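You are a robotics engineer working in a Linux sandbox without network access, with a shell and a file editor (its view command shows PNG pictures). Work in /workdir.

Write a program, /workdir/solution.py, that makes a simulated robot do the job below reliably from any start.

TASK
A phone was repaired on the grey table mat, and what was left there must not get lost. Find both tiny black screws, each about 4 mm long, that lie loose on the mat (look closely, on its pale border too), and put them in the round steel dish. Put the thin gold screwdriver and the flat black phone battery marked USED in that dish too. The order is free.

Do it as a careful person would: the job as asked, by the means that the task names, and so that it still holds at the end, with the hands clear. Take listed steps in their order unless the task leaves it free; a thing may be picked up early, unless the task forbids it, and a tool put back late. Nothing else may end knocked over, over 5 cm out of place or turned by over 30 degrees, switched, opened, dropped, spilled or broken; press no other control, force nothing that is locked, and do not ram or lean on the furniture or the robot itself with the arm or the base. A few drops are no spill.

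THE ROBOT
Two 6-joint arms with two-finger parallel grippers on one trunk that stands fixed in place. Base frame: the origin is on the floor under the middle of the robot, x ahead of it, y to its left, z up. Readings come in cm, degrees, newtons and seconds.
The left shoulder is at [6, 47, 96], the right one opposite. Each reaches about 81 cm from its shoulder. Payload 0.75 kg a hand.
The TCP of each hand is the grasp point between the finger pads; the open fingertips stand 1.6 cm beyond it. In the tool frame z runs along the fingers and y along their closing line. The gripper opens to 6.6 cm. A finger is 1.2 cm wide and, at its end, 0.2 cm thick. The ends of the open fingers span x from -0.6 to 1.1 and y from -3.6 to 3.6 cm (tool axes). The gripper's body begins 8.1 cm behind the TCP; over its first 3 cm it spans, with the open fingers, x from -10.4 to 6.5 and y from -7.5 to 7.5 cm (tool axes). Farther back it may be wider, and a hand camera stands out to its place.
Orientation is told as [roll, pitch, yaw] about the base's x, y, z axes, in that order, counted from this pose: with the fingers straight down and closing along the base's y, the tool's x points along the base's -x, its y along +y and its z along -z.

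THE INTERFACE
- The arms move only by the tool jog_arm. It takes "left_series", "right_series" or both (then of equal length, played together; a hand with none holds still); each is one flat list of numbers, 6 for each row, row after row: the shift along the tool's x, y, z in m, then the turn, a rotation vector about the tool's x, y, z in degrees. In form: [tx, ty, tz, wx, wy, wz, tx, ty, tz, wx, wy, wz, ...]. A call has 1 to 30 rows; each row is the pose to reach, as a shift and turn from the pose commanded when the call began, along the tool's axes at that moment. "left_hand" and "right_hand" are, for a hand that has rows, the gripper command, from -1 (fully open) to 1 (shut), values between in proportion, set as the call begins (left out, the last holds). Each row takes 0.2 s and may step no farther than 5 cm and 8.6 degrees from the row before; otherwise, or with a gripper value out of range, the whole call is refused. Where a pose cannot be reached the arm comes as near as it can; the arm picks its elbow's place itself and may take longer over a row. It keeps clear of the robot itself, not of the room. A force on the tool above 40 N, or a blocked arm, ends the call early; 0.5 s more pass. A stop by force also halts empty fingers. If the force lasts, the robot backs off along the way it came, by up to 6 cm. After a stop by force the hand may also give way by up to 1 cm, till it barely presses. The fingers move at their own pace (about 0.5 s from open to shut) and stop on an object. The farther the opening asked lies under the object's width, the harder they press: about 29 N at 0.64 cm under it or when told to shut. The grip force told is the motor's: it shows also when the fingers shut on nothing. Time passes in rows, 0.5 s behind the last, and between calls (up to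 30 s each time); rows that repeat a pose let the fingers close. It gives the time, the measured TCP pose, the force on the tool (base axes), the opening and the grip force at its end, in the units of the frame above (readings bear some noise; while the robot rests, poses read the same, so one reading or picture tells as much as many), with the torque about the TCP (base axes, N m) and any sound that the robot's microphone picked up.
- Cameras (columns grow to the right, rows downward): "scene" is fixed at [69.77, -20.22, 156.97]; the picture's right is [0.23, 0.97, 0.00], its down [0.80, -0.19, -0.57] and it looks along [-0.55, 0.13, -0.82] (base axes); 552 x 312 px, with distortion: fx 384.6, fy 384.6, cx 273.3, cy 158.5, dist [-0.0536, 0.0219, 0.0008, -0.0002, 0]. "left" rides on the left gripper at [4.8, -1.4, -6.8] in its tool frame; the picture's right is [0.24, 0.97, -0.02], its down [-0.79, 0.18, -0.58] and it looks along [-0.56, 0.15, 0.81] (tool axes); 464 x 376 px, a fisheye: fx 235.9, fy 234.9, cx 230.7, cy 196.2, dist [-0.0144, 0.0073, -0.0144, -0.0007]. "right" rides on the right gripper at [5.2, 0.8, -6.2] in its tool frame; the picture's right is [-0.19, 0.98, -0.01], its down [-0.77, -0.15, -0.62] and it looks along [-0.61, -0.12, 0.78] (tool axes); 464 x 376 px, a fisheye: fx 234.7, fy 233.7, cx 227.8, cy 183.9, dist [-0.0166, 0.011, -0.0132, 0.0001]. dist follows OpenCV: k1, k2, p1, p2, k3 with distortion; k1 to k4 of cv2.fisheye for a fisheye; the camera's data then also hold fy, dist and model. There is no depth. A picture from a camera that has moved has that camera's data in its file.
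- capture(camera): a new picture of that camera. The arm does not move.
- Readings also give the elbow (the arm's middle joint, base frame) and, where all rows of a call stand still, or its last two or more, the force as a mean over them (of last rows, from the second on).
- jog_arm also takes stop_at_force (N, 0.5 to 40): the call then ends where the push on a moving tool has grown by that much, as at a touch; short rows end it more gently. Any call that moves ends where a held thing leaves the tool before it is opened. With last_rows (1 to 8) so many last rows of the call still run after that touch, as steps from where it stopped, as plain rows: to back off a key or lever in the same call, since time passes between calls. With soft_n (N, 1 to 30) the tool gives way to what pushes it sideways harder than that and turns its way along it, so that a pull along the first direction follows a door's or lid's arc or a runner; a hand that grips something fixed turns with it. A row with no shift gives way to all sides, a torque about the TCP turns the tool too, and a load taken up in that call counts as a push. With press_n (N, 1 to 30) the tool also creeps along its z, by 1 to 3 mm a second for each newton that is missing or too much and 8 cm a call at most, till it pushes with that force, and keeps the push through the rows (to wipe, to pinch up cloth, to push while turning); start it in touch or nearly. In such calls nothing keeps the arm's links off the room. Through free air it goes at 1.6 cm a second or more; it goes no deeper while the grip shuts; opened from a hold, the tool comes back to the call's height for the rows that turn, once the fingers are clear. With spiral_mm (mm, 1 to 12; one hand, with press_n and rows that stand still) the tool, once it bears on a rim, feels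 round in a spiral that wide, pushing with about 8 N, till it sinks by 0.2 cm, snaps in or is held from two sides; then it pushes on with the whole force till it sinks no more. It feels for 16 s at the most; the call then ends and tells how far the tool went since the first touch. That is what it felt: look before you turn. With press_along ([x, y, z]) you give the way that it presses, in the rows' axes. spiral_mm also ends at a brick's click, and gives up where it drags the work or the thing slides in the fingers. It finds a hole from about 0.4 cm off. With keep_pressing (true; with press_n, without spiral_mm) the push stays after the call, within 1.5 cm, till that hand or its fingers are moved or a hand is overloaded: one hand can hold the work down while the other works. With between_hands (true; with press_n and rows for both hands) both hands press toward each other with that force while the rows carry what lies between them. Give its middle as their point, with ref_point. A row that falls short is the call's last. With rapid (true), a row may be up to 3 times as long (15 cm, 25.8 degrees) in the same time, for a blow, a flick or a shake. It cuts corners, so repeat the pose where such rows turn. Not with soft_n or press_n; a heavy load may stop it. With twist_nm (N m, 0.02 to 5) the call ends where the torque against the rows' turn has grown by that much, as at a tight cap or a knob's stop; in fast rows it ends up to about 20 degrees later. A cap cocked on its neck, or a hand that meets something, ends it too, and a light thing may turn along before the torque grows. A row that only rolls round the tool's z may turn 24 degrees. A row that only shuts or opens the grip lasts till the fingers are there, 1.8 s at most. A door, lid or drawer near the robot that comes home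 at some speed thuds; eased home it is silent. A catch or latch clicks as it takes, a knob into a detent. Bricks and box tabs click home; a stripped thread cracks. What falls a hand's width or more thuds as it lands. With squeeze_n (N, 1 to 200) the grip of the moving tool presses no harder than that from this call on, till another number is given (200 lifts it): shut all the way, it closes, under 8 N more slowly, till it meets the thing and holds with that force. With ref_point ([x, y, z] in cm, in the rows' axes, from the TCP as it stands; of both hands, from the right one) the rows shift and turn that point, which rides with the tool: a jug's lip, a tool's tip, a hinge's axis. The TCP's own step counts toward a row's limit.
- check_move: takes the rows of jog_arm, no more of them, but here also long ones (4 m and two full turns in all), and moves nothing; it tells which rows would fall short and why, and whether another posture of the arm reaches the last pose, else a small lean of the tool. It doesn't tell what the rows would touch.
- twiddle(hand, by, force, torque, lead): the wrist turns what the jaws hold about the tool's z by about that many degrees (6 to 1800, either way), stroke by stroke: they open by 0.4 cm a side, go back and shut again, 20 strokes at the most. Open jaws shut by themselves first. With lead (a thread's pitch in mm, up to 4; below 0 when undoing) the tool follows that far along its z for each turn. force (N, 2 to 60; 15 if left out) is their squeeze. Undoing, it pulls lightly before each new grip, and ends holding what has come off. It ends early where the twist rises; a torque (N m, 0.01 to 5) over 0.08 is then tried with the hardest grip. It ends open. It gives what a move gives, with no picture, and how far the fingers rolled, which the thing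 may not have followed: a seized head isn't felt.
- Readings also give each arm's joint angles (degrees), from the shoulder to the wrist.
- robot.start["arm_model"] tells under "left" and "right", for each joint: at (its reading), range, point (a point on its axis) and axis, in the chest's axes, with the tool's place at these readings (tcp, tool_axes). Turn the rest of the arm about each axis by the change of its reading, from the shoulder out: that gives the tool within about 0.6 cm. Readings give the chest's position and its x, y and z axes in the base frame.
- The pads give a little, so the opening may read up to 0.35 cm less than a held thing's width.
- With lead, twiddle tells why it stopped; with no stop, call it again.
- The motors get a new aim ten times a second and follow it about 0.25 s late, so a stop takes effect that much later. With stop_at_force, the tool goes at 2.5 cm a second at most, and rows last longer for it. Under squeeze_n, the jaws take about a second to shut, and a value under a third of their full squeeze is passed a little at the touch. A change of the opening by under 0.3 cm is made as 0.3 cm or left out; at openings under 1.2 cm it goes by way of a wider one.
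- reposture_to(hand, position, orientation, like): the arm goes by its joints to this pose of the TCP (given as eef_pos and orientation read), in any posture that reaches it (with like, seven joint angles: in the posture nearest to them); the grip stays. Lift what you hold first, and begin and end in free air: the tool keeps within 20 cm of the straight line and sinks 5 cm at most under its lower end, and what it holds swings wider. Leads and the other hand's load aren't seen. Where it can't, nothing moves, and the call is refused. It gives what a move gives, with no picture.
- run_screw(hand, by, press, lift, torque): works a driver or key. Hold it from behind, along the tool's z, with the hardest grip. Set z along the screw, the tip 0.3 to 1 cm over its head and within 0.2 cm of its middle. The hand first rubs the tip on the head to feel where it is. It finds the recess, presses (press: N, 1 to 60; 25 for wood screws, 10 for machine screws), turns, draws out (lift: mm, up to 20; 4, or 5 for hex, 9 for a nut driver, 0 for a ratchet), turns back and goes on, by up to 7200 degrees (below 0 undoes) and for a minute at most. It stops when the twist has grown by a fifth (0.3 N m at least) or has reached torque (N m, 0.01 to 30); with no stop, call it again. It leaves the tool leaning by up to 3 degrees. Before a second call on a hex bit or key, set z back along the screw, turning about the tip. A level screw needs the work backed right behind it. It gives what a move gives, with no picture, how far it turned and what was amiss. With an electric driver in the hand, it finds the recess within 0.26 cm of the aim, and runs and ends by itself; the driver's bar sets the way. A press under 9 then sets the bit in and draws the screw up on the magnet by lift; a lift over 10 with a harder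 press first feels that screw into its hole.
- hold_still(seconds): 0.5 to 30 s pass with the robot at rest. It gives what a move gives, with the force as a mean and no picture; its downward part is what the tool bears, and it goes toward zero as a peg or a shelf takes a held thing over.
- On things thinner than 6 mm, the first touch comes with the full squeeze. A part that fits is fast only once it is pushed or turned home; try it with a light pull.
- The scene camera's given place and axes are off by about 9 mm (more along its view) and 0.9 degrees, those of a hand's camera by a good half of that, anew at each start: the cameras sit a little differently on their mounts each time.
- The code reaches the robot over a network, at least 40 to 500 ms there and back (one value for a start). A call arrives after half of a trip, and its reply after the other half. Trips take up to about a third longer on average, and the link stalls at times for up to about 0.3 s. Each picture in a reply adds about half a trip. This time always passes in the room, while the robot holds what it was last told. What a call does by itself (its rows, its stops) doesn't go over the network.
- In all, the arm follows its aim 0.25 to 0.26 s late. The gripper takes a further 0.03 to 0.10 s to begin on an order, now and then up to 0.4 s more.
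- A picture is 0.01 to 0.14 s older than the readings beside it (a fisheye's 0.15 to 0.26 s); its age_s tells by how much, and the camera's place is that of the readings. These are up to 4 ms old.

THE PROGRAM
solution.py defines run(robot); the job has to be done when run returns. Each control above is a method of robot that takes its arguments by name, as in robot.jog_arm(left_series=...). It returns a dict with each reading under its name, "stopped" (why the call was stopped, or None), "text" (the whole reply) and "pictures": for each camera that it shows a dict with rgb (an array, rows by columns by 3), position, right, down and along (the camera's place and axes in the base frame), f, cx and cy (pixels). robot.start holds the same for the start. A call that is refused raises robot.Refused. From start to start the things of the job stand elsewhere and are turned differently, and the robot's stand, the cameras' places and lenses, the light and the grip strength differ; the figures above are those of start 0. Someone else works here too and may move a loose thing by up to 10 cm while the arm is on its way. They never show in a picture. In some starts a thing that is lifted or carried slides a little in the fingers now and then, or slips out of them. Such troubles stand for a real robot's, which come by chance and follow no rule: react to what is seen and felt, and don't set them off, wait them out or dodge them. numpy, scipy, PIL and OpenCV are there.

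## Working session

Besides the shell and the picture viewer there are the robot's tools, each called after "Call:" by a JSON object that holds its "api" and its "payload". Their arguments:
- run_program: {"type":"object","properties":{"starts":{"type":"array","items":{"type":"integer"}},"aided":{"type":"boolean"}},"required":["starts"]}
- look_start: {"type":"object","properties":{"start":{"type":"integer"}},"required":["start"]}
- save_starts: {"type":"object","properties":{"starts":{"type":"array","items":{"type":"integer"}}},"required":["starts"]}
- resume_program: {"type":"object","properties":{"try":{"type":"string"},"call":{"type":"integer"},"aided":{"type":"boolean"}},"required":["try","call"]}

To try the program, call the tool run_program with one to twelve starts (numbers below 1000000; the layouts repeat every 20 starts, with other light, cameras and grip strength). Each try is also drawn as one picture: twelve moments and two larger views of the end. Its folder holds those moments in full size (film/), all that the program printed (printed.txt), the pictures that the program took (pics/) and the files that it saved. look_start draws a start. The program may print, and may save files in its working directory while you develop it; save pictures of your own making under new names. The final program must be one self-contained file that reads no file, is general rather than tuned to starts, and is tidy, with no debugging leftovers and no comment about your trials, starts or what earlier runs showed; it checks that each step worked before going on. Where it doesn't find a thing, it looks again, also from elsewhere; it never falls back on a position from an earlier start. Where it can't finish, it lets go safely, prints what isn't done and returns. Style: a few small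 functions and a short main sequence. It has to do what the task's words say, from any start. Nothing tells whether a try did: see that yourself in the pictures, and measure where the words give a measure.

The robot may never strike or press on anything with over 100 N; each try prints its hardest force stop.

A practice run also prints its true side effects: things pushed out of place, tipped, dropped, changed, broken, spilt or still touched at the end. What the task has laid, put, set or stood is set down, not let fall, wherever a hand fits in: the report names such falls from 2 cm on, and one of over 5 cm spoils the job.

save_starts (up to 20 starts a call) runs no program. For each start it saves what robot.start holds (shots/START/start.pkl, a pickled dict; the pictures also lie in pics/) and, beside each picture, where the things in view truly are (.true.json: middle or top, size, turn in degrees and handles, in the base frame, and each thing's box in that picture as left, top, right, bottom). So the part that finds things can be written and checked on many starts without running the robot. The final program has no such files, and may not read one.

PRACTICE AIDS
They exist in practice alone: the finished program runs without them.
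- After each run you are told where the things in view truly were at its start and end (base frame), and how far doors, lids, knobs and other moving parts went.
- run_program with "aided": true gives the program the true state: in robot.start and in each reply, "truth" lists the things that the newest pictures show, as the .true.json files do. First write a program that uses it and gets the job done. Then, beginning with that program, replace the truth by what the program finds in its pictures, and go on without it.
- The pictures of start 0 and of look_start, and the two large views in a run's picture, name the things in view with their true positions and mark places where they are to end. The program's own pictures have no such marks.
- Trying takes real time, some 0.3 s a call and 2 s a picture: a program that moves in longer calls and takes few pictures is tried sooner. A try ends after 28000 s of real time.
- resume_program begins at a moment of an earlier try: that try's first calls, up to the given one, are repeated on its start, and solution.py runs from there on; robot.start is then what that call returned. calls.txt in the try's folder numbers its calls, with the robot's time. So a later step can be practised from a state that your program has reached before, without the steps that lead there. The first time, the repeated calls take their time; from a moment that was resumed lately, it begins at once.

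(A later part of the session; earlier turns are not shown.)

```bash
cd /workdir && cat src/c_hand.py src/d_things.py
```

```text
# ---------------------------------------------------------------- arms

JOINTS = [0, 1, 3, 4, 5, 6]    # of the seven readings: swivel, shoulder, elbow, forearm, wrist, roll
LAG = np.array([[-0.16, -1.5, -0.45, -0.15, -0.2, -0.2],    # by how much a joint trails its command, turning back
                [0.16, 0.4, 0.45, 0.15, 0.2, 0.2]])         # and turning forward
LAG_SPREAD = np.array([0.6, 1.8, 0.8, 0.8, 0.8, 1.0])
PLAY = np.array([0.1, 0.5, 0.6, 0.25, 0.25, 0.5])           # a joint is not turned back for less than this
LEAST_ELBOW, STRETCHED_ELBOW = 22.0, 58.0
WRIST = np.array([0, 0, -21.6])                             # in the fingertips' frame
ERROR_SIZES = np.array([1.2] * 3 + [2.5] * 3 + [0.5, 0.8, 0.8, 1.5, 1.5, 2.0] + [0.4] * 3 + [0.5] * 3)
ERROR_DRIFT = np.array([0.0] * 12 + [0.03] * 3 + [0.06] * 3)
SHUT = 0.06                                                 # a smaller opening holds nothing
NOTHING = np.zeros((0, 3))


class Trouble(Exception):
    """A step did not work."""


class Stopped(Trouble):
    """The robot ended a move early."""


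class NoWay(Trouble):
    """No arm can take a pose that would do."""


class NotFound(Trouble):
    """A thing was looked for everywhere in vain."""


def solve(forward, target, joints, low=-np.inf, high=np.inf):
    """The joint angles near the given ones for which forward comes closest to the target pose."""
    for _ in range(30):
        back = inv(forward(joints))
        effect = np.array([twist(back @ forward(joints + step)) / 0.01 for step in 0.01 * np.eye(6)]).T
        step = lsq_linear(effect, twist(back @ target), (low - joints, high - joints), method="bvls").x
        joints = (joints + step * 15 / max(np.abs(step[:5]).max(), 15) + 180) % 360 - 180
        if np.abs(step).max() < 0.01:
            break
    return joints


class Hand:
    """An arm with its gripper and camera. Each picture of the mat teaches it the errors of its readings."""

    def __init__(self, robot, side):
        self.robot, self.side, self.mat = robot, side, np.eye(4)
        model, chest = robot.start["arm_model"][side], np.array(robot.start["chest position"])
        self.home, limits, self.axes = (np.array(model[key])[JOINTS] for key in ("at", "range", "axis"))
        self.low, self.high = limits[:, 0] + 2, limits[:, 1] - 2
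        self.low[2] = LEAST_ELBOW
        self.pivots = np.array(model["point"])[JOINTS] + chest
        self.home_pose = pose(model["tcp"] + chest, Rotation.from_matrix(np.transpose(model["tool_axes"])).as_matrix())
        self.mount = inv(self.home_pose) @ View(robot.start["pictures"][side]).told
        self.errors, self.doubt = np.zeros(18), np.diag(ERROR_SIZES ** 2)    # of the base, the joints and the camera
        self.fingers = inv(self.mount) @ TIPS                                # the fingertips in the camera's frame
        self.aim, self.lag = self.home.copy(), LAG.copy()                    # the joints as last commanded
        self.heading = np.zeros(6, int)                                      # 1 where a joint last turned forward
        self.load = NOTHING                                                  # points of a held thing, from the tips
        self.mat_sightings, self.fingers_found = 0, False
        self.read(robot.start)

    def forward(self, joints):
        """The TCP in the base frame, as the robot would read it."""
        result = np.eye(4)
        for axis, pivot, angle in zip(self.axes, self.pivots, np.radians(joints - self.home)):
            rotation = cv2.Rodrigues(axis * angle)[0]
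            result = result @ pose(pivot - rotation @ pivot, rotation)
        return result @ self.home_pose

    def camera(self, joints, errors):
        return nudge(errors[:6]) @ inv(self.mat) @ self.forward(joints + errors[6:12]) @ self.mount @ nudge(errors[12:])

    def tips(self, joints=None):
        """The true pose of the fingertips over the mat."""
        return self.camera(self.joints if joints is None else joints, self.errors) @ self.fingers

    def shoulder(self):
        return moved(nudge(self.errors[:6]) @ inv(self.mat), self.pivots[1])

    def goal(self, tips):
        """The joint angles that bring the fingertips closest to this pose."""
        joints = solve(self.tips, tips, self.joints, np.r_[self.low[:5], -np.inf], np.r_[self.high[:5], np.inf])
        return np.clip(joints, self.low, self.high)

    def reaches(self, tips):
        joints = self.goal(tips)
        spare = np.minimum(joints - self.low, self.high - joints).min()
        return spare > 6 and np.allclose(self.tips(joints), tips, atol=0.02)

    def read(self, reply):
        def reading(name):
            return np.array(reply[f"{self.side}_{name}"], float)
        told = pose(reading("eef_pos")) @ turn("xyz", reading("orientation")) @ DOWN
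        self.joints = solve(self.forward, told, reading("joint angles")[JOINTS])
        self.opening, self.push = float(reading("opening")), reading("ft_force")[2]

    def look(self):
        """A new picture, with the camera's true pose."""
        view = photograph(self.robot, self.side)
        self.joints = solve(self.forward, view.told @ inv(self.mount), self.joints)
        view.pose = self.camera(self.joints, self.errors)
        self.fingers_found = self.fingers_found or self.find_fingers(view)
        solids = [hull[i:i + 8] for hull in finger_hulls(self.opening) for i in range(0, len(hull) - 4, 4)]
        view.clear[view.cover([moved(self.tips(), solid) for solid in [*solids, self.load] if len(solid)], 4)] = 0
        rows, columns = np.indices(view.grey.shape)
        view.clear[np.hypot(columns - view.lens["cx"], rows - view.lens["cy"]) > 0.92 * view.lens["f"]] = 0
        guesses = np.random.default_rng(0).normal(0, 0.6 * ERROR_SIZES, (0 if self.mat_sightings else 12, 18))
        fit = max((fit_edges(view, lambda x: moved(inv(self.camera(self.joints, x)), PRINT), self.errors,
                             self.doubt + np.diag(ERROR_DRIFT ** 2), first=first) for first in [self.errors, *guesses]),
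                  key=lambda fit: fit.matched.sum())
        view.matched = fit.matched.sum()  # dev
        if fit.matched.sum() > (30 if self.mat_sightings else 140):
            self.errors, self.doubt, self.mat_sightings = fit.values, fit.covariance, self.mat_sightings + 1
        view.pose = self.camera(self.joints, self.errors)
        return view

    def find_fingers(self, view):
        """Measure where the fingers stand before the camera. Tells whether their outline was found."""
        outline, told, sizes = finger_edges(self.opening), inv(self.mount) @ TIPS, np.array([0.5] * 3 + [0.35] * 3)
        fit = max((fit_edges(view, lambda x: moved(nudge(x) @ told, outline), np.zeros(6), np.diag(sizes ** 2),
                             first=first) for first in np.random.default_rng(0).normal(0, 0.7 * sizes, (10, 6))),
                  key=lambda fit: fit.matched.sum())
        ends = [fit.matched[(outline[:, 0, 2] == 0) & (outline[:, 0, 1] * side > 0)].sum() for side in (1, -1)]
        if fit.matched.sum() < 60 or min(ends) < 5:
            return False
        self.fingers = nudge(fit.values) @ told
        return True

    def command(self, path, **options):
        """Command these joint angles, one set for each row."""
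        back = inv(self.forward(self.aim))
        rows = np.array([twist(back @ self.forward(joints)) for joints in path]) / [100, 100, 100, 1, 1, 1]
        try:
            reply = self.robot.jog_arm(**{f"{self.side}_series": rows.ravel().tolist()}, **options)
        except self.robot.Refused as refusal:
            raise Trouble(f"the {self.side} arm refused: {refusal}") from refusal
        self.read(reply)
        self.aim = path[-1]
        stop = reply["stopped"] or ("out of reach" if "out of reach" in reply["text"] else None)
        if stop:
            self.settle(self.joints + LAG[0])
        if len(self.load) and self.opening < SHUT:
            self.load = NOTHING
            raise Trouble(f"the {self.side} hand has lost what it held")
        if stop:
            raise Stopped(f"the {self.side} arm: {stop}")

    def settle(self, joints):
        """Rows count from the last command, which a stop changes. This gives a known command afresh."""
        target, self.aim = self.forward(joints), self.joints
        angles = Rotation.from_matrix((target @ inv(DOWN))[:3, :3]).as_euler("xyz", degrees=True)
        with suppress(self.robot.Refused):
            reply = self.robot.reposture_to(hand=self.side, position=target[:3, 3].tolist(),
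                                            orientation=angles.tolist(), like=np.insert(joints, 2, 0).tolist())
            self.read(reply)
            self.aim = self.joints if reply["stopped"] else joints

    def glide(self, goal, pace):
        """One smooth move. Each joint's command runs ahead by as much as that joint has lately trailed."""
        way = goal - self.joints
        self.heading = np.where(np.abs(way) > PLAY, way > 0, self.heading)
        if goal[2] - way[2] / 2 < STRETCHED_ELBOW:
            self.heading[1:3] = self.heading[1 + np.abs(way[1:3]).argmax()]
        lag = self.lag[self.heading, range(6)]
        poses = [self.forward(joints) for joints in np.linspace(self.joints, goal, 9)]
        steps = np.array([twist(inv(a) @ b) for a, b in zip(poses, poses[1:])]).reshape(8, 2, 3)
        count = int(4 * np.pi * (norm(steps, axis=2) / [pace, 2 * pace]).max()) + 1
        shares = (1 - np.cos(np.linspace(0, np.pi, count + 1))) / 2
        path = [(self.aim + self.joints + lag) / 2, *(self.joints + lag + np.outer([*shares, 1], way))]
        for first in range(0, len(path), 24):
            self.command(path[first:first + 24])
        self.lag[self.heading, range(6)] += 0.5 * (goal - self.joints) * ((way > 0) == self.heading)
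        self.lag = np.clip(self.lag, LAG - LAG_SPREAD, LAG + LAG_SPREAD)

    def turn_joints(self, goal, pace=3.5):
        """Go to these joint angles.

        In a stretched arm, the friction of shoulder and elbow turning against each other reads as a hard push.
        So there they take turns in small steps, first the one that lifts the hand.
        """
        start, way = self.joints, goal - self.joints
        elbows = [elbow for elbow in np.arange(STRETCHED_ELBOW, LEAST_ELBOW, -4.5)
                  if min(start[2], goal[2]) + 1.5 < elbow < max(start[2], goal[2]) - 1.5]
        for share in [*sorted((elbow - start[2]) / way[2] for elbow in elbows), 1]:
            stage = start + share * way
            up, down = sorted((stage - self.joints)[1:3])
            if stage[2] + self.joints[2] < 2 * STRETCHED_ELBOW and up < -0.5 and down > 0.5:
                lifted = np.minimum(stage, self.joints)
                self.glide(np.r_[stage[0], lifted[1:3], stage[3], stage[4] + down, stage[5]], pace)
            self.glide(stage, pace)

    def go(self, tips, within=0.6, pace=3.5):
        """Bring the fingertips to a pose, correcting until they are that close."""
        for tries_left in range(3, -1, -1):
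            try:
                self.turn_joints(self.goal(tips), pace)
            except Stopped:    # over all things and with the arm stretched, it is the friction that stops it
                if not (tries_left and self.joints[2] < STRETCHED_ELBOW and self.tips()[2, 3] > DISH_TOP):
                    raise
            if norm((self.tips() - tips)[:3, 3]) < within:
                return

    def rise(self, height):
        """Go straight up until the fingertips are this high over the mat."""
        tips = self.tips()
        for level in (min(tips[2, 3] + 1.5, height), height):
            if self.tips()[2, 3] < height - 0.4:
                self.go(above(tips, level), pace=1.5)
        if self.tips()[2, 3] < height - 1.0:
            raise Trouble(f"the {self.side} hand does not rise")

    def cross(self, tips, clearance=CLEAR, within=0.6):
        """Go over to above a pose, with no part of the hand or its load dipping under the clearance."""
        shape = np.vstack([hand_points(self.opening), self.load])
        ends = [self.goal(above(end, clearance)) for end in (self.tips(), tips)]
        lowest = min(moved(self.tips(joints), shape)[:, 2].min() for joints in np.linspace(*ends, 9))
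        height = clearance + max(clearance - lowest, 0)
        self.rise(height)
        self.go(above(tips, height), within, pace=2.0 if len(self.load) else 3.5)

    def descend(self, tips, height):
        """Go straight down in short steps to a height over a pose, and give that pose as it was aimed at.

        Small errors are left to the wrist, so that the large joints need not turn back against their friction.
        """
        off = np.clip(moved(tips, WRIST) - moved(self.tips(), WRIST), -0.4, 0.4)
        swing = nudge(np.degrees([0, 0, 0, off[1], -off[0], 0]) / norm(WRIST))
        tips = pose(tips[:3, 3], (swing @ tips)[:3, :3])
        for level in tips[2, 3] + height + np.array([7.0, 4.2, 2.2, 0.8, 0.0]):
            if self.tips()[2, 3] > level + 0.4:
                self.turn_joints(self.goal(above(tips, level)), pace=1.5)
            if self.tips()[2, 3] > level + 0.9 and self.push > 16:
                raise Trouble(f"the {self.side} hand met something on its way down")
        return tips

    def touch(self, tips, margin):
        """Go down until the hand rests lightly on something, which is due within this margin of the pose."""
        tips = self.descend(tips, margin)
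        lag, free = self.lag[self.heading, range(6)], self.push
        for height in np.arange(margin - 0.12, -margin - 0.5, -0.12):
            self.command([self.goal(raised(tips, height)) + lag])
            short = self.tips()[2, 3] - tips[2, 3] - height
            if short > 0.35 or (short > 0.08 and self.push > free + 3.5):
                return self.command([self.goal(raised(tips, height + short - 0.05)) + lag])
        raise Trouble(f"the {self.side} hand touched nothing")

    def grip(self, opening, squeeze=200):
        self.command([self.aim] * 2, **{f"{self.side}_hand": 1 - 2 * opening / FULL_OPENING}, squeeze_n=squeeze)

    def release(self, opening):
        self.load = NOTHING
        self.grip(opening)

    def park(self, swing=0):
        """Draw the hand back to its shoulder, high over the table."""
        goal = solve(self.forward, pose(self.pivots[1]) @ turn("z", swing) @ pose([28, 0, 13]) @ DOWN, self.home)
        self.turn_joints(goal)
        self.settle(goal)
        self.lag = LAG.copy()


# ---------------------------------------------------------------- finding things

def flat_edges(corners, step=0.25):
    return edges([[x, y, 0] for x, y in corners], step)


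LABEL = np.vstack([    # the battery's black field, its white heading and its bar code
    flat_edges([(-3.3, -2.75), (2, -2.75), (2, 2.75), (-3.3, 2.75), (-3.3, -2.75)]),
    flat_edges([(2.1, 2.75), (3.3, 2.75), (3.3, -2.75), (2.1, -2.75)]),
    flat_edges([(-2.9, -0.5), (-2.9, 2.5), (-1.8, 2.5), (-1.8, -0.5), (-2.9, -0.5)])])
HANDLE = np.vstack([    # the screwdriver's gold handle and its cap
    flat_edges([(3.35, -0.15), (2.05, -0.4), (-3.85, -0.4), (-3.85, 0.4), (2.05, 0.4), (3.35, 0.15)], 0.15),
    flat_edges([(-4.6, 0.38), (-4.6, -0.38), (-5.45, -0.38), (-5.45, 0.38), (-4.6, 0.38)], 0.08)])
PROFILE = np.array([[0.845, 0.27], [0.95, 0.92], [1, 1]])    # the dish's floor, lip and rim, by its radius and height


def dish_outline(place):
    return np.vstack([oval(0, 0, 1, 1, z, 0.08) * [radius, radius, 1]
                      for radius, z in PROFILE * place[2:]]) + [*place[:2], 0]


def dish_floor(dish):
    return 0.33 * dish[3]


def in_dish(dish, place):
    return norm(place[:2] - dish[:2]) < PROFILE[0, 0] * dish[2]


# To find a thing: its outline at a place (x, y, yaw or radius, height), the yaws or radii to try, and the share of
# the outline that proves it. To take it: its half size, the spots along it to hold, and the fingers' opening.
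Kind = namedtuple("Kind", "name height outline trials proof half holds opening", defaults=[None] * 6)
DISH = Kind("dish", 4.2, dish_outline, list(np.arange(6.2, 8.9, 0.15)), 0.38)
BATTERY = Kind("battery", 0.35, lambda place: moved(lying(place, place[3]), LABEL), range(0, 360, 4), 0.48,
               half=(3.3, 2.75), holds=(0.0, -1.3, 1.3), opening=FULL_OPENING)
DRIVER = Kind("screwdriver", 0.45, lambda place: moved(lying(place, place[3]), HANDLE), range(0, 360, 3), 0.33,
              half=(5.45, 0.4), holds=(-1.0, -2.2, 0.2), opening=2.0)
SCREW = Kind("screw", 0.1, half=(0.15, 0.15), holds=(0.0,), opening=1.6)
FINE = Grid(-np.add(MAT, 1), np.add(MAT, 1), 0.07)


def sight(kind, views, place):
    """The exact place of a thing, if the views show it at about this place; else None."""
    if kind is SCREW:
        return sight_screw(views, place)
    doubt = np.diag([0.3, 0.3, kind.trials[1] - kind.trials[0], min(0.15 * place[3], 0.3)]) ** 2
    seen = shown = False
    for view in views:
        view = view.golden() if kind is DRIVER else view
        place, doubt, matched = fit_edges(view, lambda x: moved(inv(view.pose), kind.outline(x)), place,
                                          doubt + np.diag([0.1, 0.1, 0, 0]) ** 2, sided=kind is not DISH)
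        seen, shown = seen | matched, shown | (sample(view.clear, view.pixels(kind.outline(place)))[:, 0] > 0)
    note("sight", kind.name, len(views), place.round(2), seen.mean().round(2), shown.mean().round(2))  # dev
    return place if seen.mean() > kind.proof * max(shown.mean(), 0.4) else None


def locate(kind, views, ground=0.0):
    """The place (x, y, yaw or radius, height) of the dish, battery or screwdriver anywhere on the mat, or None."""
    grid, order = Grid(-np.add(MAT, 3), np.add(MAT, 3), 0.2), 2 if kind is DISH else 1
    outlines = np.array([kind.outline([0, 0, trial, ground + kind.height]) for trial in kind.trials])
    heights, maps = outlines[0, :, 0, 2].round(2), []
    for z in np.unique(heights):
        fields = [edge_field(view.golden() if kind is DRIVER else view, grid, z, order) for view in views]
        maps.append(list(match_outlines(np.mean(fields, axis=0), grid, outlines[:, heights == z], order)))
    maps = np.mean(maps, axis=0) * (beyond(grid.xy, MAT) < 0)
    best = maps.max(axis=(1, 2)).argmax()
    score, xy = grid.peak(maps[best])
    note("locate", kind.name, len(views), xy.round(1), round(score, 2))  # dev
    return sight(kind, views, np.r_[xy, kind.trials[best], ground + kind.height]) if score > 0.36 else None


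def specks(view, grid, ground, dish=None):
    """Weighted maps of a view: how much each cell stands out, how busy it is, and the weight itself."""
    if dish is not None:
        view = copy(view)
        view.clear = view.clear * ~view.cover([dish_outline(dish)[:, 0]], 1)
    flat = view.from_above(blurred(view.rgb.mean(axis=2), 0.5), grid, ground + SCREW.height)
    seen, flat = cv2.erode(np.uint8(np.isfinite(flat)), np.ones((19, 19))), np.nan_to_num(flat)
    plain = cv2.medianBlur(np.uint8(flat + 0.5), 15)
    contrast = blurred(((flat - plain) / (plain + 20.0)) ** 2, 1.5)
    slope = 3 * norm(slopes(blurred(np.log(flat + 20), 1.5)), axis=2)
    slope[(np.abs(beyond(grid.xy, PANEL, 2.3)) < 0.4) | (beyond(grid.xy, MAT, 1.5) > -0.4)] = 0
    distance = norm(grid.points(ground) - view.pose[:3, 3], axis=2)
    return np.array([contrast, np.maximum(contrast, slope ** 2), seen]) * seen * (15 / distance) ** 4 * (distance < 26)


def speck_scores(maps):
    """How many times more each cell stands out than anything in a ring round it. Only lone specks score high."""
    contrast, busy = np.sqrt(maps[:2] / (maps[2] + 0.1)).astype(np.float32)
    ring = np.uint8(np.abs(np.hypot(*np.mgrid[-12:13, -12:13]) - 10.5) < 2)
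    around = cv2.dilate(busy, ring)
    return contrast / (0.005 + around + 15 * around ** 2) * cv2.erode(np.uint8(maps[2] > 0), ring)


def sight_screw(views, place):
    """Where a screw is expected, it only has to be the strongest speck near by."""
    grid = Grid(place[:2] - 2.5, place[:2] + 2.5, FINE.cell)
    contrast, _, weight = sum(specks(view, grid, place[3] - SCREW.height) for view in views)
    contrast = np.sqrt(contrast / (weight + 0.1))
    peak, xy = grid.peak(contrast * (norm(grid.xy - place[:2], axis=2) < 0.8))
    off = norm(grid.xy - xy, axis=2)
    note("speck", len(views), round(peak, 3), round(peak / (0.005 + contrast[(off > 0.55) & (off < 0.9)].max()), 2), xy.round(2))  # dev
    if peak < 1.25 * (0.005 + contrast[(off > 0.55) & (off < 0.9)].max()):
        return None
    return np.r_[np.average(grid.xy[off < 0.35], axis=0, weights=contrast[off < 0.35] ** 4), place[2:]]
```

```bash
cd /workdir && cat src/e_plan.py src/f_job.py && cat my/debug.py my/end.py my/lg.py my/sub.py
```

```text
# ---------------------------------------------------------------- choosing poses

LEANS = range(0, 41, 4)
PLINTH_FRONT, PLINTH_TOP = 19.0, 87.0    # the robot's own base plate with a margin, in the base frame


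def direction(vector):
    return np.degrees(np.arctan2(vector[1], vector[0]))


def bearing(hand, xy):
    return direction(xy[:2] - hand.shoulder()[:2])


def pointing(hand, point, yaw, lean):
    """The fingertips at a point, with the wrist leant toward the shoulder to reach farther."""
    outward = bearing(hand, point)
    return lying([*point[:2], outward], point[2]) @ nudge([0, 0, 0, 0, -lean, 0]) @ lying([0, 0, yaw - outward]) @ DOWN


def cheapest(options, purpose):
    """Of (cost, hand, pose of the fingertips), the hand and pose of the cheapest that can be reached.

    A stretched arm and a rolled wrist add to the cost.
    """
    def total(option):
        cost, hand, tips = option
        arm = moved(tips, WRIST) - hand.shoulder()
        return cost + max(norm(arm) - 53.5, 0) ** 2 + abs((direction(tips[:, 0]) - direction(arm)) % 360 - 180) / 20

    within = [option for option in options if norm(moved(option[2], WRIST) - option[1].shoulder()) < 60.5]
    for _, hand, tips in sorted(within, key=total):
        points = moved(hand.mat @ tips, hand_points(FULL_OPENING))
        clear = np.all((points[:, 0] > PLINTH_FRONT) | (points[:, 2] > PLINTH_TOP))
        if clear and hand.reaches(above(tips, CLEAR)) and hand.reaches(tips):
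            return hand, tips
    raise NoWay(f"there is no way to {purpose}")


def dish_gap(dish, points, inside):
    """The least room between the dish's wall and points that come straight down inside or outside it."""
    (radii, heights), off = (PROFILE * dish[2:]).T, norm(points[:, :2] - dish[:2], axis=1)
    sideways = np.interp(points[:, 2], heights[:2], radii[:2]) - off if inside else off - dish[2]
    return np.maximum(sideways, points[:, 2] - dish[3]).min()


def viewpoints(hands, point, distance, twisted):
    """Ways to look at a point from a distance, with the wrist rolled by about the given angle."""
    for (rank, hand), lean, extra in product(enumerate(hands), LEANS, (0, -30, 30, -60, 60)):
        tips = pointing(hand, point, bearing(hand, point) + twisted + extra, lean) @ pose([0, 0, -distance])
        yield lean / 2 + abs(extra) / 4 + 12 * rank, hand, above(tips, LOW)


def grasps(hands, kind, place, dish):
    """Ways to take a thing, clear of the dish, if possible upright and with a hand that also reaches the dish."""
    shape, yaws = hand_points(kind.opening), range(0, 360, 15 if kind is SCREW else 180)
    tilts = (0, -6, 6, -12, 12) if kind is DRIVER else (0,)
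    for hold, yaw, tilt, pitch in product(kind.holds, yaws, tilts, (0, -5, 5, -10, 10, -16, 16, -24, 24)):
        tips = lying(place) @ lying([hold, 0, yaw]) @ nudge([0, 0, 0, tilt, pitch, 0]) @ pose([0, 0, -0.4]) @ DOWN
        tips = raised(tips, -moved(tips, shape)[:, 2].min())
        room = dish_gap(dish, moved(tips, shape), inside=False)
        cost = abs(pitch) + pitch ** 2 / 10 + 2.5 * abs(tilt) + 10 * abs(hold - kind.holds[0]) - 15 * min(room, 1.0)
        for hand in hands * int(room > 0.05):
            yield cost + max(norm(dish[:2] - hand.shoulder()[:2]) - 57, 0) ** 2 / 4, hand, tips


def placings(hand, kind, grasp, dish, floor, screws):
    """Ways to set a held thing down in the dish, clear of the wall and of the screws, which go toward the side."""
    shape = np.vstack([hand.load, hand_points(kind.opening)])
    screws = np.array([[*xy, floor] for xy in [*screws, dish[:2] + 99]])
    offsets, step = ((2.6, 3.2, 3.6, 4.0, 4.4), 20) if kind is SCREW else ((0.1, 0.5, 1.0, 1.6), 45)
    for lean, yaw in product(LEANS[:10], bearing(hand, dish) + np.arange(-150, 151, 30)):
        middle = pointing(hand, np.r_[dish[:2], floor], yaw, lean)
        middle[:3, 3] += np.r_[dish[:2] - (middle @ grasp)[:2, 3], floor - moved(middle, shape)[:, 2].min()]
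        fall = (middle @ grasp)[2, 3] - floor
        for off, angle in product(offsets, np.radians(range(0, 360, step))):
            tips = pose([off * np.cos(angle), off * np.sin(angle), 0]) @ middle
            points = moved(tips, shape)
            wall = dish_gap(dish, points, inside=True)
            if wall > 0 and fall < 1.7:
                apart = min(norm(points[:, None] - screws, axis=2).min(),
                            beyond(moved(inv(tips @ grasp), screws)[:, :2], kind.half).min())
                aside = 2 * min(apart, 8) - 4 * off if kind is SCREW else off
                room = 20 * min(wall, 0.9) + 12 * min(apart, 0.8)
                yield lean / 2 + lean ** 2 / 40 + 5 * fall + aside - room, hand, tips


def nudges(hands, dish, away):
    """Ways to put the fingertips into the dish, just short of its wall on one side."""
    point = np.r_[dish[:2] + (PROFILE[1, 0] * dish[2] - 2.4) * away, dish_floor(dish) + 1.2]
    for hand, lean, flip in product(hands, LEANS[:6], (0, 180)):
        yield lean, hand, pointing(hand, point, direction(away) + flip, lean)


# ---------------------------------------------------------------- looking round

class Bench:
    """Both hands, of which one at a time works over the mat, and what is known of the things on it."""

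    def __init__(self, robot):
        self.robot, self.hands = robot, [Hand(robot, side) for side in ("right", "left")]
        self.dish, self.last_seen = None, {}
        self.screws, self.pile = [], 0.0          # in the dish: the screws, from its middle, and the height of the rest
        self.tried = np.zeros(FINE.shape, int)    # how often each spot of the mat was taken for a screw
        self.sweeps = self.dish_shifts = 0
        self.grasp = self.taken_at = None         # the held thing from the fingertips, and where these took it

    @property
    def hand(self):
        return self.hands[0]

    def use(self, hand):
        """Make this hand the one at work. It learns its errors from high up before it comes near anything."""
        if hand is not self.hand:
            self.withdraw()
            self.hands.reverse()
        spots = sorted(product((-9, 0, 9), (-16, -6, 6, 16), [0]), key=lambda spot: norm(spot - hand.shoulder()))
        for spot, twisted in zip(np.array(spots), (-50, 20, -20, 50) * 3):
            if hand.mat_sightings >= 4 and hand.fingers_found:
                return
            with suppress(NoWay):
                hand.go(cheapest(viewpoints([hand], spot, HIGH, twisted), "see the mat")[1], within=2)
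                hand.look()
        raise Trouble(f"the {hand.side} camera does not find the mat and the fingers")

    def withdraw(self):
        self.hand.rise(LOW)
        self.hand.park()

    def look_at(self, xy, distance, twisted):
        """A picture of a spot. A hand that holds something takes it itself, and stays low."""
        hands, distance = (self.hands[:1], LOW) if len(self.hand.load) else (self.hands, distance)
        hand, tips = cheapest(viewpoints(hands, np.r_[xy[:2], 0], distance, twisted), "see that spot")
        self.use(hand)
        hand.cross(tips, within=1.0)
        return hand.look()

    def look_twice(self, xy, distance):
        return [self.look_at(xy, distance, twisted) for twisted in (-50, 20)]


def survey(bench):
    """Find the mat and the dish, and note where the battery and the screwdriver seem to be."""
    for swing in (None, 0, 35, -35):
        for hand in bench.hands * (swing is not None):
            hand.park(swing)
        mat = find_mat([photograph(bench.robot, camera) for camera in ("scene", "left", "right")])
        if mat is not None:
            break
    else:
        raise NotFound("the mat was not found")
    for hand in bench.hands:
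        hand.mat = mat
    for view, kind in product([hand.look() for hand in bench.hands], (DISH, BATTERY, DRIVER)):
        place = locate(kind, [view])
        if place is not None:
            bench.last_seen[kind.name] = place[:2]
    for hand in bench.hands:
        hand.park()
    bench.dish = find(bench, DISH)


def spot_in(views, kind, dish):
    """Where the views show the dish, battery or screwdriver, on the mat or in the dish; else None."""
    place = locate(kind, views)
    if kind is DISH or (place is not None and not in_dish(dish, place)):
        return place
    place = locate(kind, views, dish_floor(dish) + 0.1)
    return place if place is not None and in_dish(dish, place) else None


def find(bench, kind):
    """Look for the dish, battery or screwdriver where it was last seen, then from all over the mat."""
    last = bench.last_seen.get(kind.name, np.zeros(2))
    for station in [None, *sorted(product((-10, 6), (-20, -7, 7, 20)), key=lambda spot: norm(spot - last))]:
        with suppress(NoWay):
            hint = last if station is None else spot_in([bench.look_at(station, HIGH, -20)], kind, bench.dish)
            place = None if hint is None else spot_in(bench.look_twice(hint, 13), kind, bench.dish)
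            if place is not None:
                bench.last_seen[kind.name] = place[:2]
                return place
    raise NotFound(f"the {kind.name} was not found")


def find_screw(bench):
    """Sweep the mat from close by, outward from the other parts, until a lone speck shows from several sides."""
    origin = bench.last_seen.get("screw", bench.last_seen.get("battery", bench.dish[:2]))
    stations = [origin, *np.array(list(product(np.arange(-15.5, 19, 5.5), np.arange(-25, 26, 8.3))))]
    evidence, untried = np.zeros((3, *FINE.shape)), (beyond(FINE.xy, MAT, 1.5) < -0.4) & (bench.tried < 3)
    twisted, bench.sweeps = (-40, -15, 30)[bench.sweeps % 3], bench.sweeps + 1
    while stations:
        with suppress(NoWay):
            evidence += specks(bench.look_at(stations.pop(0), LOW, twisted), FINE, 0, bench.dish)
            score, xy = FINE.peak(speck_scores(evidence) * untried)
            note("sweep", len(stations), round(score, 2), xy.round(1))  # dev
            if score > 1.1:
                near = norm(FINE.xy - xy, axis=2) < 0.5
                untried[near], bench.tried[near] = False, bench.tried[near] + 1
                place = sight(SCREW, bench.look_twice(xy, LOW), np.r_[xy, 0, SCREW.height])
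                if place is not None:
                    bench.last_seen["screw"] = place[:2]
                    return place
        stations.sort(key=lambda spot: norm(spot - origin) + norm(spot - bench.hand.tips()[:2, 3]) / 2)
    return find_screw_in_dish(bench)


def find_screw_in_dish(bench):
    """A screw that is nowhere on the mat may have slipped into the dish."""
    dish, floor = bench.dish, dish_floor(bench.dish)
    scores = speck_scores(sum(specks(view, FINE, floor) for view in bench.look_twice(dish, LOW)))
    for known in [np.zeros(2), *bench.screws]:    # the very middle of the dish glints like a screw
        scores[norm(FINE.xy - dish[:2] - known, axis=2) < 0.6] = 0
    score, xy = FINE.peak(scores * (norm(FINE.xy - dish[:2], axis=2) < PROFILE[0, 0] * dish[2]))
    note("sweep dish", round(score, 2), xy.round(1))  # dev
    if score < 1.1:
        raise NotFound("a screw was not found")
    return np.r_[xy, 0, floor + SCREW.height]


def dish_stays(bench, views):
    """Whether the dish still stands where it stood. If not, it is found anew."""
    seen = sight(DISH, views, bench.dish)
    if seen is not None and norm(seen[:2] - bench.dish[:2]) < 0.6:
        return True
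    before, bench.dish = bench.dish, find(bench, DISH)
    note("DISH", before.round(2), bench.dish.round(2))  # dev
    return norm(before[:2] - bench.dish[:2]) < 0.4


# ---------------------------------------------------------------- the job

def make_room(bench, place):
    """Draw the dish about 2 cm away from a thing that lies too close to it for the fingers."""
    away = (bench.dish[:2] - place[:2]) / norm(bench.dish[:2] - place[:2])
    hand, tips = cheapest(nudges(bench.hands, bench.dish, away), "shift the dish")
    bench.use(hand)
    hand.cross(tips)
    hand.grip(2.0)
    hand.descend(tips, 0)
    bench.dish_shifts += 1
    for stroke in (3.0, 2.0):
        hand.glide(hand.goal(pose([*(stroke * away), 0]) @ tips), pace=0.5)
    bench.dish = find(bench, DISH)
    note("DISH shifted", bench.dish.round(2))  # dev


def choose_grasp(bench, kind, place):
    while True:
        try:
            return cheapest(grasps(bench.hands, kind, place, bench.dish), f"take the {kind.name}")
        except NoWay:
            if bench.dish_shifts == 2 or norm(place[:2] - bench.dish[:2]) > bench.dish[2] + 7:
                raise
        make_room(bench, place)


def pick(bench, kind, place):
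    """Come down on a thing, watching it on the way, shut the fingers on it and lift it a little."""
    hand, tips = choose_grasp(bench, kind, place)
    grasp, views = inv(tips) @ lying(place), []
    bench.use(hand)
    hand.cross(above(tips, LOW))
    hand.grip(max(kind.opening, 3.3))
    for height in (5.0, 2.5):
        hand.descend(lying(place) @ inv(grasp), height)
        views.append(hand.look())
        seen = sight(kind, views if kind is SCREW else views[-1:], place)
        place = place if seen is None else seen
    if seen is None:
        raise Trouble(f"the {kind.name} is no longer where it was seen")
    hand.grip(kind.opening)
    hand.touch(lying(place) @ inv(grasp), 0.45)
    note("AIM", kind.name, twist(inv(lying(place) @ inv(grasp)) @ hand.tips()).round(2))  # dev
    if kind is SCREW:    # gently, yet not before the fingers are nearly shut, since they rub on the mat
        hand.grip(0.3)
        hand.grip(0, squeeze=6)
    else:
        hand.grip(0)
    if not max(2 * kind.half[1] - 0.4, SHUT) < hand.opening < 2 * kind.half[1] + 0.4:
        raise Trouble(f"the fingers did not get the {kind.name}")
    corners = list(product(np.linspace(-1, 1, 5), (-1, 1), [0]))
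    bench.grasp, bench.taken_at, hand.load = grasp, hand.tips(), moved(grasp, np.multiply(corners, [*kind.half, 0]))
    hand.rise(1.0)
    note("HELD", kind.name, hand.opening)  # dev


def put(bench, kind):
    """Set the held thing down in the dish, and give the place where it is then seen."""
    hand, dish = bench.hand, bench.dish
    floor, screws = dish_floor(dish) + bench.pile * (kind is not SCREW), [dish[:2] + xy for xy in bench.screws]
    tips = cheapest(placings(hand, kind, bench.grasp, dish, floor, screws), f"set the {kind.name} down")[1]
    hand.cross(tips, dish[3] + 1.2)
    if not dish_stays(bench, [hand.look()]):
        raise Trouble("the dish has been moved")
    if bench.dish is not dish:
        hand.cross(tips, dish[3] + 1.2)
    hand.touch(tips, 0.6)
    note("DOWN", kind.name, twist(inv(tips) @ hand.tips()).round(2), hand.opening)  # dev
    thing, views = hand.tips() @ bench.grasp, []
    bench.last_seen[kind.name] = bench.taken_at[:2, 3] if kind is SCREW else thing[:2, 3]
    hand.release(kind.opening)
    for height in (5.0, 7.5):
        hand.rise(height)
        views.append(hand.look())
    place = sight(kind, views, np.r_[thing[:2, 3], direction(thing[:, 0]), floor + kind.height])
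    note("PLACED", kind.name, thing[:3, 3].round(2), None if place is None else place.round(2))  # dev
    if place is None or not in_dish(dish, place) or not dish_stays(bench, views):
        raise Trouble(f"the {kind.name} is not seen where it was set down")
    return place


def let_go(bench, kind):
    """Lay a held thing back where it was taken."""
    if len(bench.hand.load):
        with suppress(Trouble):
            bench.hand.cross(bench.taken_at, bench.dish[3] + 1.2)
            bench.hand.touch(bench.taken_at, 0.6)
        bench.hand.release(kind.opening)


def stow(bench, kind):
    """Get one thing into the dish, trying again after each mishap. Tells whether it was seen there."""
    for _ in range(5):
        try:
            if not len(bench.hand.load):
                place = find_screw(bench) if kind is SCREW else find(bench, kind)
                if not in_dish(bench.dish, place):
                    pick(bench, kind, place)
            if len(bench.hand.load):
                place = put(bench, kind)
        except (NotFound, NoWay) as trouble:
            print(trouble)
            break
        except Trouble as trouble:
            print(trouble)
            if not len(bench.hand.load):
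                bench.hand.release(kind.opening)
        else:
            bench.screws += [place[:2] - bench.dish[:2]] * (kind is SCREW)
            bench.pile = max(bench.pile, BATTERY.height * (kind is BATTERY))
            return True
    let_go(bench, kind)
    return False


def run(robot):
    bench, undone = Bench(robot), [SCREW, SCREW, BATTERY, DRIVER]
    try:
        survey(bench)
        for _ in range(3):
            for kind in list(undone):
                if stow(bench, kind):
                    undone.remove(kind)
        finale(bench)  # dev
    except Trouble as trouble:
        print(trouble)
    with suppress(Trouble):
        bench.withdraw()
    print("Not done: " + ", ".join(kind.name for kind in undone) if undone else "All four things are in the dish.")


# ======== dev only
import pickle, traceback, builtins
LOG, LINES = [], []
CLOCK = [0, 0, 0, 0]
def note(*a):
    LINES.append(' '.join(str(x) for x in a)); LOG.append(dict(what='note', a=[str(x) if isinstance(x, Exception) else x for x in a]))
def print(*a):
    builtins.print(str(a[0])[:900 if 'Trace' in str(a[0]) or 'File' in str(a[0]) else 100]); note('SAY', *a)
def finale(bench):
    for twisted in (-60, 30):
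        bench.look_at(bench.dish, LOW + 1, twisted); LOG[-1]['tag'] = 'end'
    note('END', bench.dish.round(2), [(bench.dish[:2] + s).round(2) for s in bench.screws])
_look, _command, _run = Hand.look, Hand.command, run
def look(self):
    before = self.tips(); v = _look(self); n = sum(l['what'] == 'view' for l in LOG)
    LINES.append(f'  view{n} call{CLOCK[0]} {self.side} m{v.matched} corr {(self.tips() - before)[:3, 3].round(2)} ff {self.fingers_found}')
    LOG.append(dict(what='view', lens=v.lens, pose=v.pose, clear=np.packbits(v.clear > 0), tips=self.tips(), opening=self.opening, side=self.side, tag='', call=CLOCK[0], truth=CLOCK[1]))
    return v
def command(self, path, **o):
    try: _command(self, path, **o)
    finally:
        t = self.tips()
        LINES.append(f'    call{CLOCK[0]} t{CLOCK[3]:.0f} {self.side[0]} n{len(path)} {t[:3, 3].round(2)} tilt {np.degrees(np.arccos(min(1, -t[2, 2]))):.0f} lag {(self.aim - self.joints).round(2)} el {self.joints[2]:.0f} fz {self.push} F {norm(CLOCK[2][self.side + "_ft_force"]):.0f} op {self.opening} {"G" if o else ""}')
Hand.look, Hand.command = look, command
class Spy:
    def __init__(s, r): s.r = r
    def __getattr__(s, k):
        f = getattr(s.r, k)
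        if k in ('start', 'Refused'): return f
        def call(**a):
            CLOCK[0] += 1
            try: out = f(**a)
            except s.r.Refused as e: LINES.append(f'REFUSED {k} {e}'); raise
            CLOCK[1] = out.get('truth')
            if 'left_ft_force' in out: CLOCK[2] = out; CLOCK[3] = out['time_s']
            if out.get('stopped'): LINES.append(f'STOP {k} ' + out['stopped'][:110])
            LINES.extend('SOUND ' + l for l in out['text'].split('\n') if 'sound' in l.lower() or 'heard' in l.lower())
            return out
        return call
def run(robot):
    np.set_printoptions(suppress=True, linewidth=200)
    try: _run(Spy(robot))
    except Exception: print(traceback.format_exc()[-900:])
    finally:
        open('trace.txt', 'w').write('\n'.join(LINES) + '\n'); pickle.dump(LOG, open('log.pkl', 'wb'))
from lg import *
import sys,os,re
T=[]
for d in sorted(glob.glob(f'/workdir/runs/{sys.argv[1]}_*'),key=lambda d:int(d.split('start')[1])):
    run=os.path.basename(d); L,V=getlog(run); N=[l['a'] for l in L if l['what']=='note']; txt=open(d+'/trace.txt').read()
    F=max(int(x) for x in re.findall(r' F (\d+)',txt)); sw=[a[2] for a in N if a[0]=='sweep']
    sh=lambda k:min([a[4]/max(a[5],.4) for a in N if a[0]=='sight' and a[1]==k][2:]+[9])
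    print(run[4:],'views',len(V),'F',F,'sweep',len(sw),[round(float(x),2) for x in sw if x>1.1],'speck',min([a[3] for a in N if a[0]=='speck' and a[1]>1]+[99]),'held',[a[2] for a in N if a[0]=='HELD'],
      'aim %.2f'%max([abs(a[2][:3]).max() for a in N if a[0]=='AIM']+[0]),'down %.2f'%max([abs(a[2][:3]).max() for a in N if a[0]=='DOWN']+[0]),'share %.2f %.2f %.2f'%(sh('dish'),sh('battery'),sh('screwdriver')),'DISH'*any(a[0][:4]=='DISH' for a in N),'SOUND'*('SOUND' in txt),'REFUSED'*('REFUSED' in txt))
    E=[a for a in N if a[0]=='END']
    if E:
        dish,S=E[0][1],E[0][2]; g=Grid(dish[:2]-7.5,dish[:2]+7.499,.05); z=dish_floor(dish)+.1
        for v in [v for v in V if v.tag=='end']:
            v.clear[:]=1; im=np.nan_to_num(v.from_above(v.rgb,g,z)); im=np.ascontiguousarray(255*(im/np.percentile(im,99))**.7,np.float32)
            for s in S: cv2.circle(im,tuple(int(x) for x in ((s-g.low)/g.cell)[::-1]),14,(255,0,0))
            T.append(cv2.putText(im,run[9:],(2,14),0,.5,(255,255,0)))
if T: save('a.png',tile(T,4) if len(T)<=8 else cv2.resize(tile(T,6),None,fx=.8,fy=.8,interpolation=cv2.INTER_AREA))
from replay import *
def getlog(run):
    import os
    L=pickle.load(open(glob.glob(f'/workdir/runs/{run}/log.pkl')[-1],'rb')); V=[]
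    for l in L:
        if l['what']=='view':
            v=View(l['lens']); v.pose=l['pose']; v.clear=np.unpackbits(l['clear'])[:v.grey.size].reshape(v.grey.shape).astype(np.float32)
            v.tips,v.tag,v.opening,v.side,v.truth,v.call=l['tips'],l['tag'],l['opening'],l['side'],l['truth'],l['call']; v.n=len(V); V.append(v)
    return L,V
def crop(v,point=None,half=40,size=240,text='',gain=True):
    c=v.pixels(v.tips[:3,3] if point is None else np.array(point,float)); k=size/2/half
    im=cv2.warpAffine(v.rgb,np.array([[k,0,size/2-c[0]*k],[0,k,size/2-c[1]*k]]),(size,size),flags=cv2.INTER_CUBIC)
    if gain: im=255*(np.clip(im,0,255)/max(np.percentile(im,99.5),1))**.7
    im=np.ascontiguousarray(im,np.float32)
    for a,b in ((0,1),(0,-1),(1,0),(-1,0)): cv2.line(im,(size//2+a*size//2,size//2+b*size//2),(size//2+a*(size//2-10),size//2+b*(size//2-10)),(255,0,0))
    cv2.putText(im,f'{v.n} {v.tag} {text}',(2,12),0,.45,(255,255,0)); return im
if __name__=='__main__':
    import sys
    L,V=getlog(sys.argv[1])
    save('a.png',tile([cv2.putText(V[int(i)].rgb.copy(),i,(2,14),0,.5,(255,255,0)) for i in sys.argv[2:]],3))
def sub(p,*pairs):
    p='/workdir/src/'+p; s=open(p).read()
    for a,b in pairs:
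        assert s.count(a)==1,(p,a); s=s.replace(a,b)
    open(p,'w').write(s)
```

```bash
cd /workdir && ls runs | tail -14 && ls runs/011_start39 && cat runs/011_start39/printed.txt | head -20 && grep -n -B6 -A4 "STOP" runs/011_start39/trace.txt | cut -c1-170 | head -50; cat my/replay.py | head -40
```

```text
009_start6
010_start14
010_start3
010_start6
010_start8
011_start10
011_start11
011_start15
011_start17
011_start20
011_start22
011_start32
011_start39
012_start11
calls.txt
film
film.png
log.pkl
pics
printed.txt
solution.py
trace.txt
the right hand has lost what it held
the battery was not found
the battery was not found
the battery was not found
Not done: battery
184-AIM battery [-0.05 -0.03 -0.08  0.34  0.03 -0.17]
185-    call148 t225 r n2 [-11.44 -25.29   0.04] tilt 0 lag [-0.36  0.04  0.09 -0.5  -0.32  0.33] el 121 fz 13.2 F 17 op 5.4 G
186-    call149 t227 r n5 [-11.52 -25.47   0.9 ] tilt 0 lag [-0.13 -2.31 -0.2   0.06  0.25 -0.02] el 121 fz -10.5 F 13 op 5.37 
187-HELD battery 5.37
188-    call150 t229 r n5 [-11.61 -25.73   2.53] tilt 0 lag [ 0.04 -1.73 -0.43 -0.16  0.25  0.13] el 121 fz -9.2 F 13 op 5.37 
189-    call151 t231 r n6 [-11.53 -25.6    5.03] tilt 1 lag [ 0.16 -1.97 -0.91  0.13  0.34 -0.25] el 120 fz -10.7 F 11 op 5.37 
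190:STOP jog_arm stopped in row 15 (right hand): the held thing left the tool; the commanded pose is now the measured one
191-    call153 t236 r n23 [ -4.97 -12.05   5.37] tilt 0 lag [-0.12 -1.51 -0.43 -0.15 -0.21 -0.26] el 80 fz -3.3 F 7 op 0.0 
192-SAY the right hand has lost what it held
193-    call154 t238 r n2 [ -4.97 -12.06   5.37] tilt 0 lag [-0.11 -1.5  -0.45 -0.15 -0.2  -0.25] el 80 fz 1.5 F 5 op 6.59 G
194-    call155 t239 r n4 [ -5.13 -12.19   5.8 ] tilt 1 lag [ 0.17 -2.33 -1.27  0.04  0.66  0.25] el 80 fz -8.5 F 10 op 6.59 
import glob,pickle,tr,time
exec(''.join(open(f).read() for f in sorted(glob.glob('/workdir/src/*.py'))))
NOTES=[]
def note(*a): NOTES.append(a)
np.set_printoptions(suppress=True,linewidth=200)
class Fake:
    def __init__(s,start): s.start=start
    def capture(s,camera): return {'pictures':{camera:s.pic}}
def survey_views(s,verbose=False):
    st=tr.start(s); c,R=tr.matframe(tr.truth(s)); rb=Fake(st)
    L=pickle.load(open(f'/workdir/runs/005_start{s}/log.pkl','rb')); H={}; V=[]
    for l in L:
        k=l['side']
        if k not in H:
            h=H[k]=Hand(rb,k); h.mat=pose(c,R); rb.pic=st['pictures'][k]; v=h.look(); ok=h.find_fingers(v); v.tag='start'; V.append(v)
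            if verbose: print(k,ok,v.matched,end=': ')
        h=H[k]; h.read(l['r']); rb.pic=l['pic']; before=h.tips(); v=h.look(); v.tag=l['tag']; V.append(v)
        if verbose: print(v.matched,'%.2f'%norm(twist(inv(before)@h.tips())[:3]),end=', ')
    S={tuple(t['centre']) for l in L for t in l['truth'] if t['name']=='tiny screw'}
    return V,(np.array(list(S)).reshape(-1,3)-c)@R
SS=[1,2,3,4,5,6,7,8,9,12,13,16]
def load():
    D=pickle.load(open('/workdir/my/views.pkl','rb')); out={}
    for s,(V,S) in D.items():
        W=[]
        for d in V:
            v=View(d['lens']); v.pose=d['pose']; v.clear=d['clear'].astype(np.float32); v.tag=d['tag']; W.append(v)
        out[s]=(W,S)
    return out
def save(name,im): cv2.imwrite('/workdir/my/'+name,np.clip(np.nan_to_num(im),0,255).astype(np.uint8)[...,::-1] if im.ndim==3 else np.clip(np.nan_to_num(im),0,255).astype(np.uint8))
def tile(T,n):
    T=list(T)+[T[0]*0]*(-len(T)%n); return np.vstack([np.hstack(T[i:i+n]) for i in range(0,len(T),n)])
if __name__=='__main__':
    D={}
    for s in SS:
        V,S=survey_views(s,True); print()
        D[s]=([dict(lens=v.lens,pose=v.pose,clear=v.clear>0,tag=v.tag) for v in V],S)
    pickle.dump(D,open('views.pkl','wb'))
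    T=[];U=[];W=[]
    for s,(V,S) in load().items():
```

```bash
cd /workdir && for d in runs/00[789]_* runs/01*; do grep -H -B2 -A1 "left the tool" $d/trace.txt | cut -c6-130 | sed 's/trace.txt//; s/lag.*el/el/'; done | head -60
```

```text
008_start16/-chest position: [0.03, -0.0, 96.0]
008_start16/-chest axes: [[1.0, 0.0, 0.0], [0.0, 1.0, 0.0], [0.0, 0.0, 1.0]]
008_start16/:stopped in row 5 (left hand): the held thing left the tool; the commanded pose is now the measured one
008_start16/-    call178 l n5 [ -3.8  -16.21   4.92] tilt 0 el 38 fz -0.5 op 0.0 
008_start16/:TROUBLE the left arm stopped: stopped in row 5 (left hand): the held thing left the tool; the commanded
008_start16/-PEEK trouble

008_start16/-chest position: [0.03, -0.0, 96.0]
008_start16/-chest axes: [[1.0, 0.0, 0.0], [0.0, 1.0, 0.0], [0.0, 0.0, 1.0]]
008_start16/:stopped in row 5 (left hand): the held thing left the tool; the commanded pose is now the measured one
008_start16/-    call223 l n5 [ -4.07 -15.87   5.18] tilt 0 el 37 fz -1.0 op 0.0 
008_start16/:TROUBLE the left arm stopped: stopped in row 5 (left hand): the held thing left the tool; the commanded
008_start16/-PEEK trouble
008_start18/-chest position: [-0.01, -0.0, 96.01]
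008_start18/-chest axes: [[1.0, 0.0, 0.0], [0.0, 1.0, 0.0], [0.0, 0.0, 1.0]]
008_start18/:stopped in row 3 (right hand): the held thing left the tool; the commanded pose is now the measured one
008_start18/-    call154 r n3 [-10.61 -22.92   2.33] tilt 1 el 111 fz -1.1 op 0.0 
008_start18/:TROUBLE the right arm stopped: stopped in row 3 (right hand): the held thing left the tool; the command
008_start18/-PEEK trouble
008_start8/-chest axes: [[1.0, 0.0, 0.0], [0.0, 1.0, 0.0], [0.0, 0.0, 1.0]]
008_start8/-stops so far: 2, the hardest at 40 N
008_start8/:stopped in row 5 (left hand): the held thing left the tool; the commanded pose is now the measured one
008_start8/-    call296 l n5 [-9.3   6.58  4.68] tilt 1 el 96 fz 1.0 op 0.0 
008_start8/:TROUBLE the left arm stopped: stopped in row 5 (left hand): the held thing left the tool; the commanded 
008_start8/-PEEK trouble
010_start8/-    call198 t314 r n5 [-14.01 -26.51   1.71] tilt 1 el 101 fz 
010_start8/-    call199 t316 r n8 [-13.79 -26.39   5.87] tilt 1 el 99 fz -
010_start8/:STOP jog_arm stopped in row 1 (right hand): the held thing left the tool; the commanded pose is now the 
010_start8/-    call201 t318 r n19 [-13.71 -26.38   6.1 ] tilt 0 el 99 fz 
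011_start10/-    call241 t368 r n9 [  2.27 -14.21   8.74] tilt 6 el 43 fz 
011_start10/-    call242 t370 r n6 [  1.59 -14.75   4.72] tilt 4 el 50 fz 
011_start10/:STOP jog_arm stopped in row 10 (right hand): the held thing left the tool; the commanded pose is now th
011_start10/-    call244 t373 r n10 [ -1.49 -10.     8.1 ] tilt 9 el 50 fz
011_start11/-locate dish 1 [11.3 -7.7] 0.12
011_start11/-SAY the dish was not found
011_start11/:STOP jog_arm stopped in row 13 (right hand): the held thing left the tool; the commanded pose is now th
011_start11/-    call150 t296 r n23 [ -3.93 -16.04   5.84] tilt 5 el 70 fz

011_start11/-sight dish 1 [-9.91 -2.07  7.55  3.96] 0.29 0.46
011_start11/-    call200 t388 r n4 [-10.11  -2.03   4.57] tilt 12 el 56 fz
011_start11/:STOP jog_arm stopped in row 5 (right hand): the held thing left the tool; the commanded pose is now the
011_start11/-    call202 t392 r n5 [-10.03  -2.12   3.17] tilt 12 el 56 fz

011_start11/-    call305 t595 r n5 [ -1.55 -16.97   1.89] tilt 0 el 58 fz 
011_start11/-    call306 t597 r n7 [ -1.43 -16.92   4.9 ] tilt 0 el 57 fz 
011_start11/:STOP jog_arm stopped in row 12 (right hand): the held thing left the tool; the commanded pose is now th
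011_start11/-    call308 t602 r n18 [-8.01 -9.3   4.57] tilt 2 el 57 fz -1
011_start39/-    call150 t229 r n5 [-11.61 -25.73   2.53] tilt 0 el 121 fz
011_start39/-    call151 t231 r n6 [-11.53 -25.6    5.03] tilt 1 el 120 fz
011_start39/:STOP jog_arm stopped in row 15 (right hand): the held thing left the tool; the commanded pose is now th
011_start39/-    call153 t236 r n23 [ -4.97 -12.05   5.37] tilt 0 el 80 fzgrep: runs/009_start26/trace.txt: No such file or directory
grep: runs/012_start11/trace.txt: No such file or directory
```

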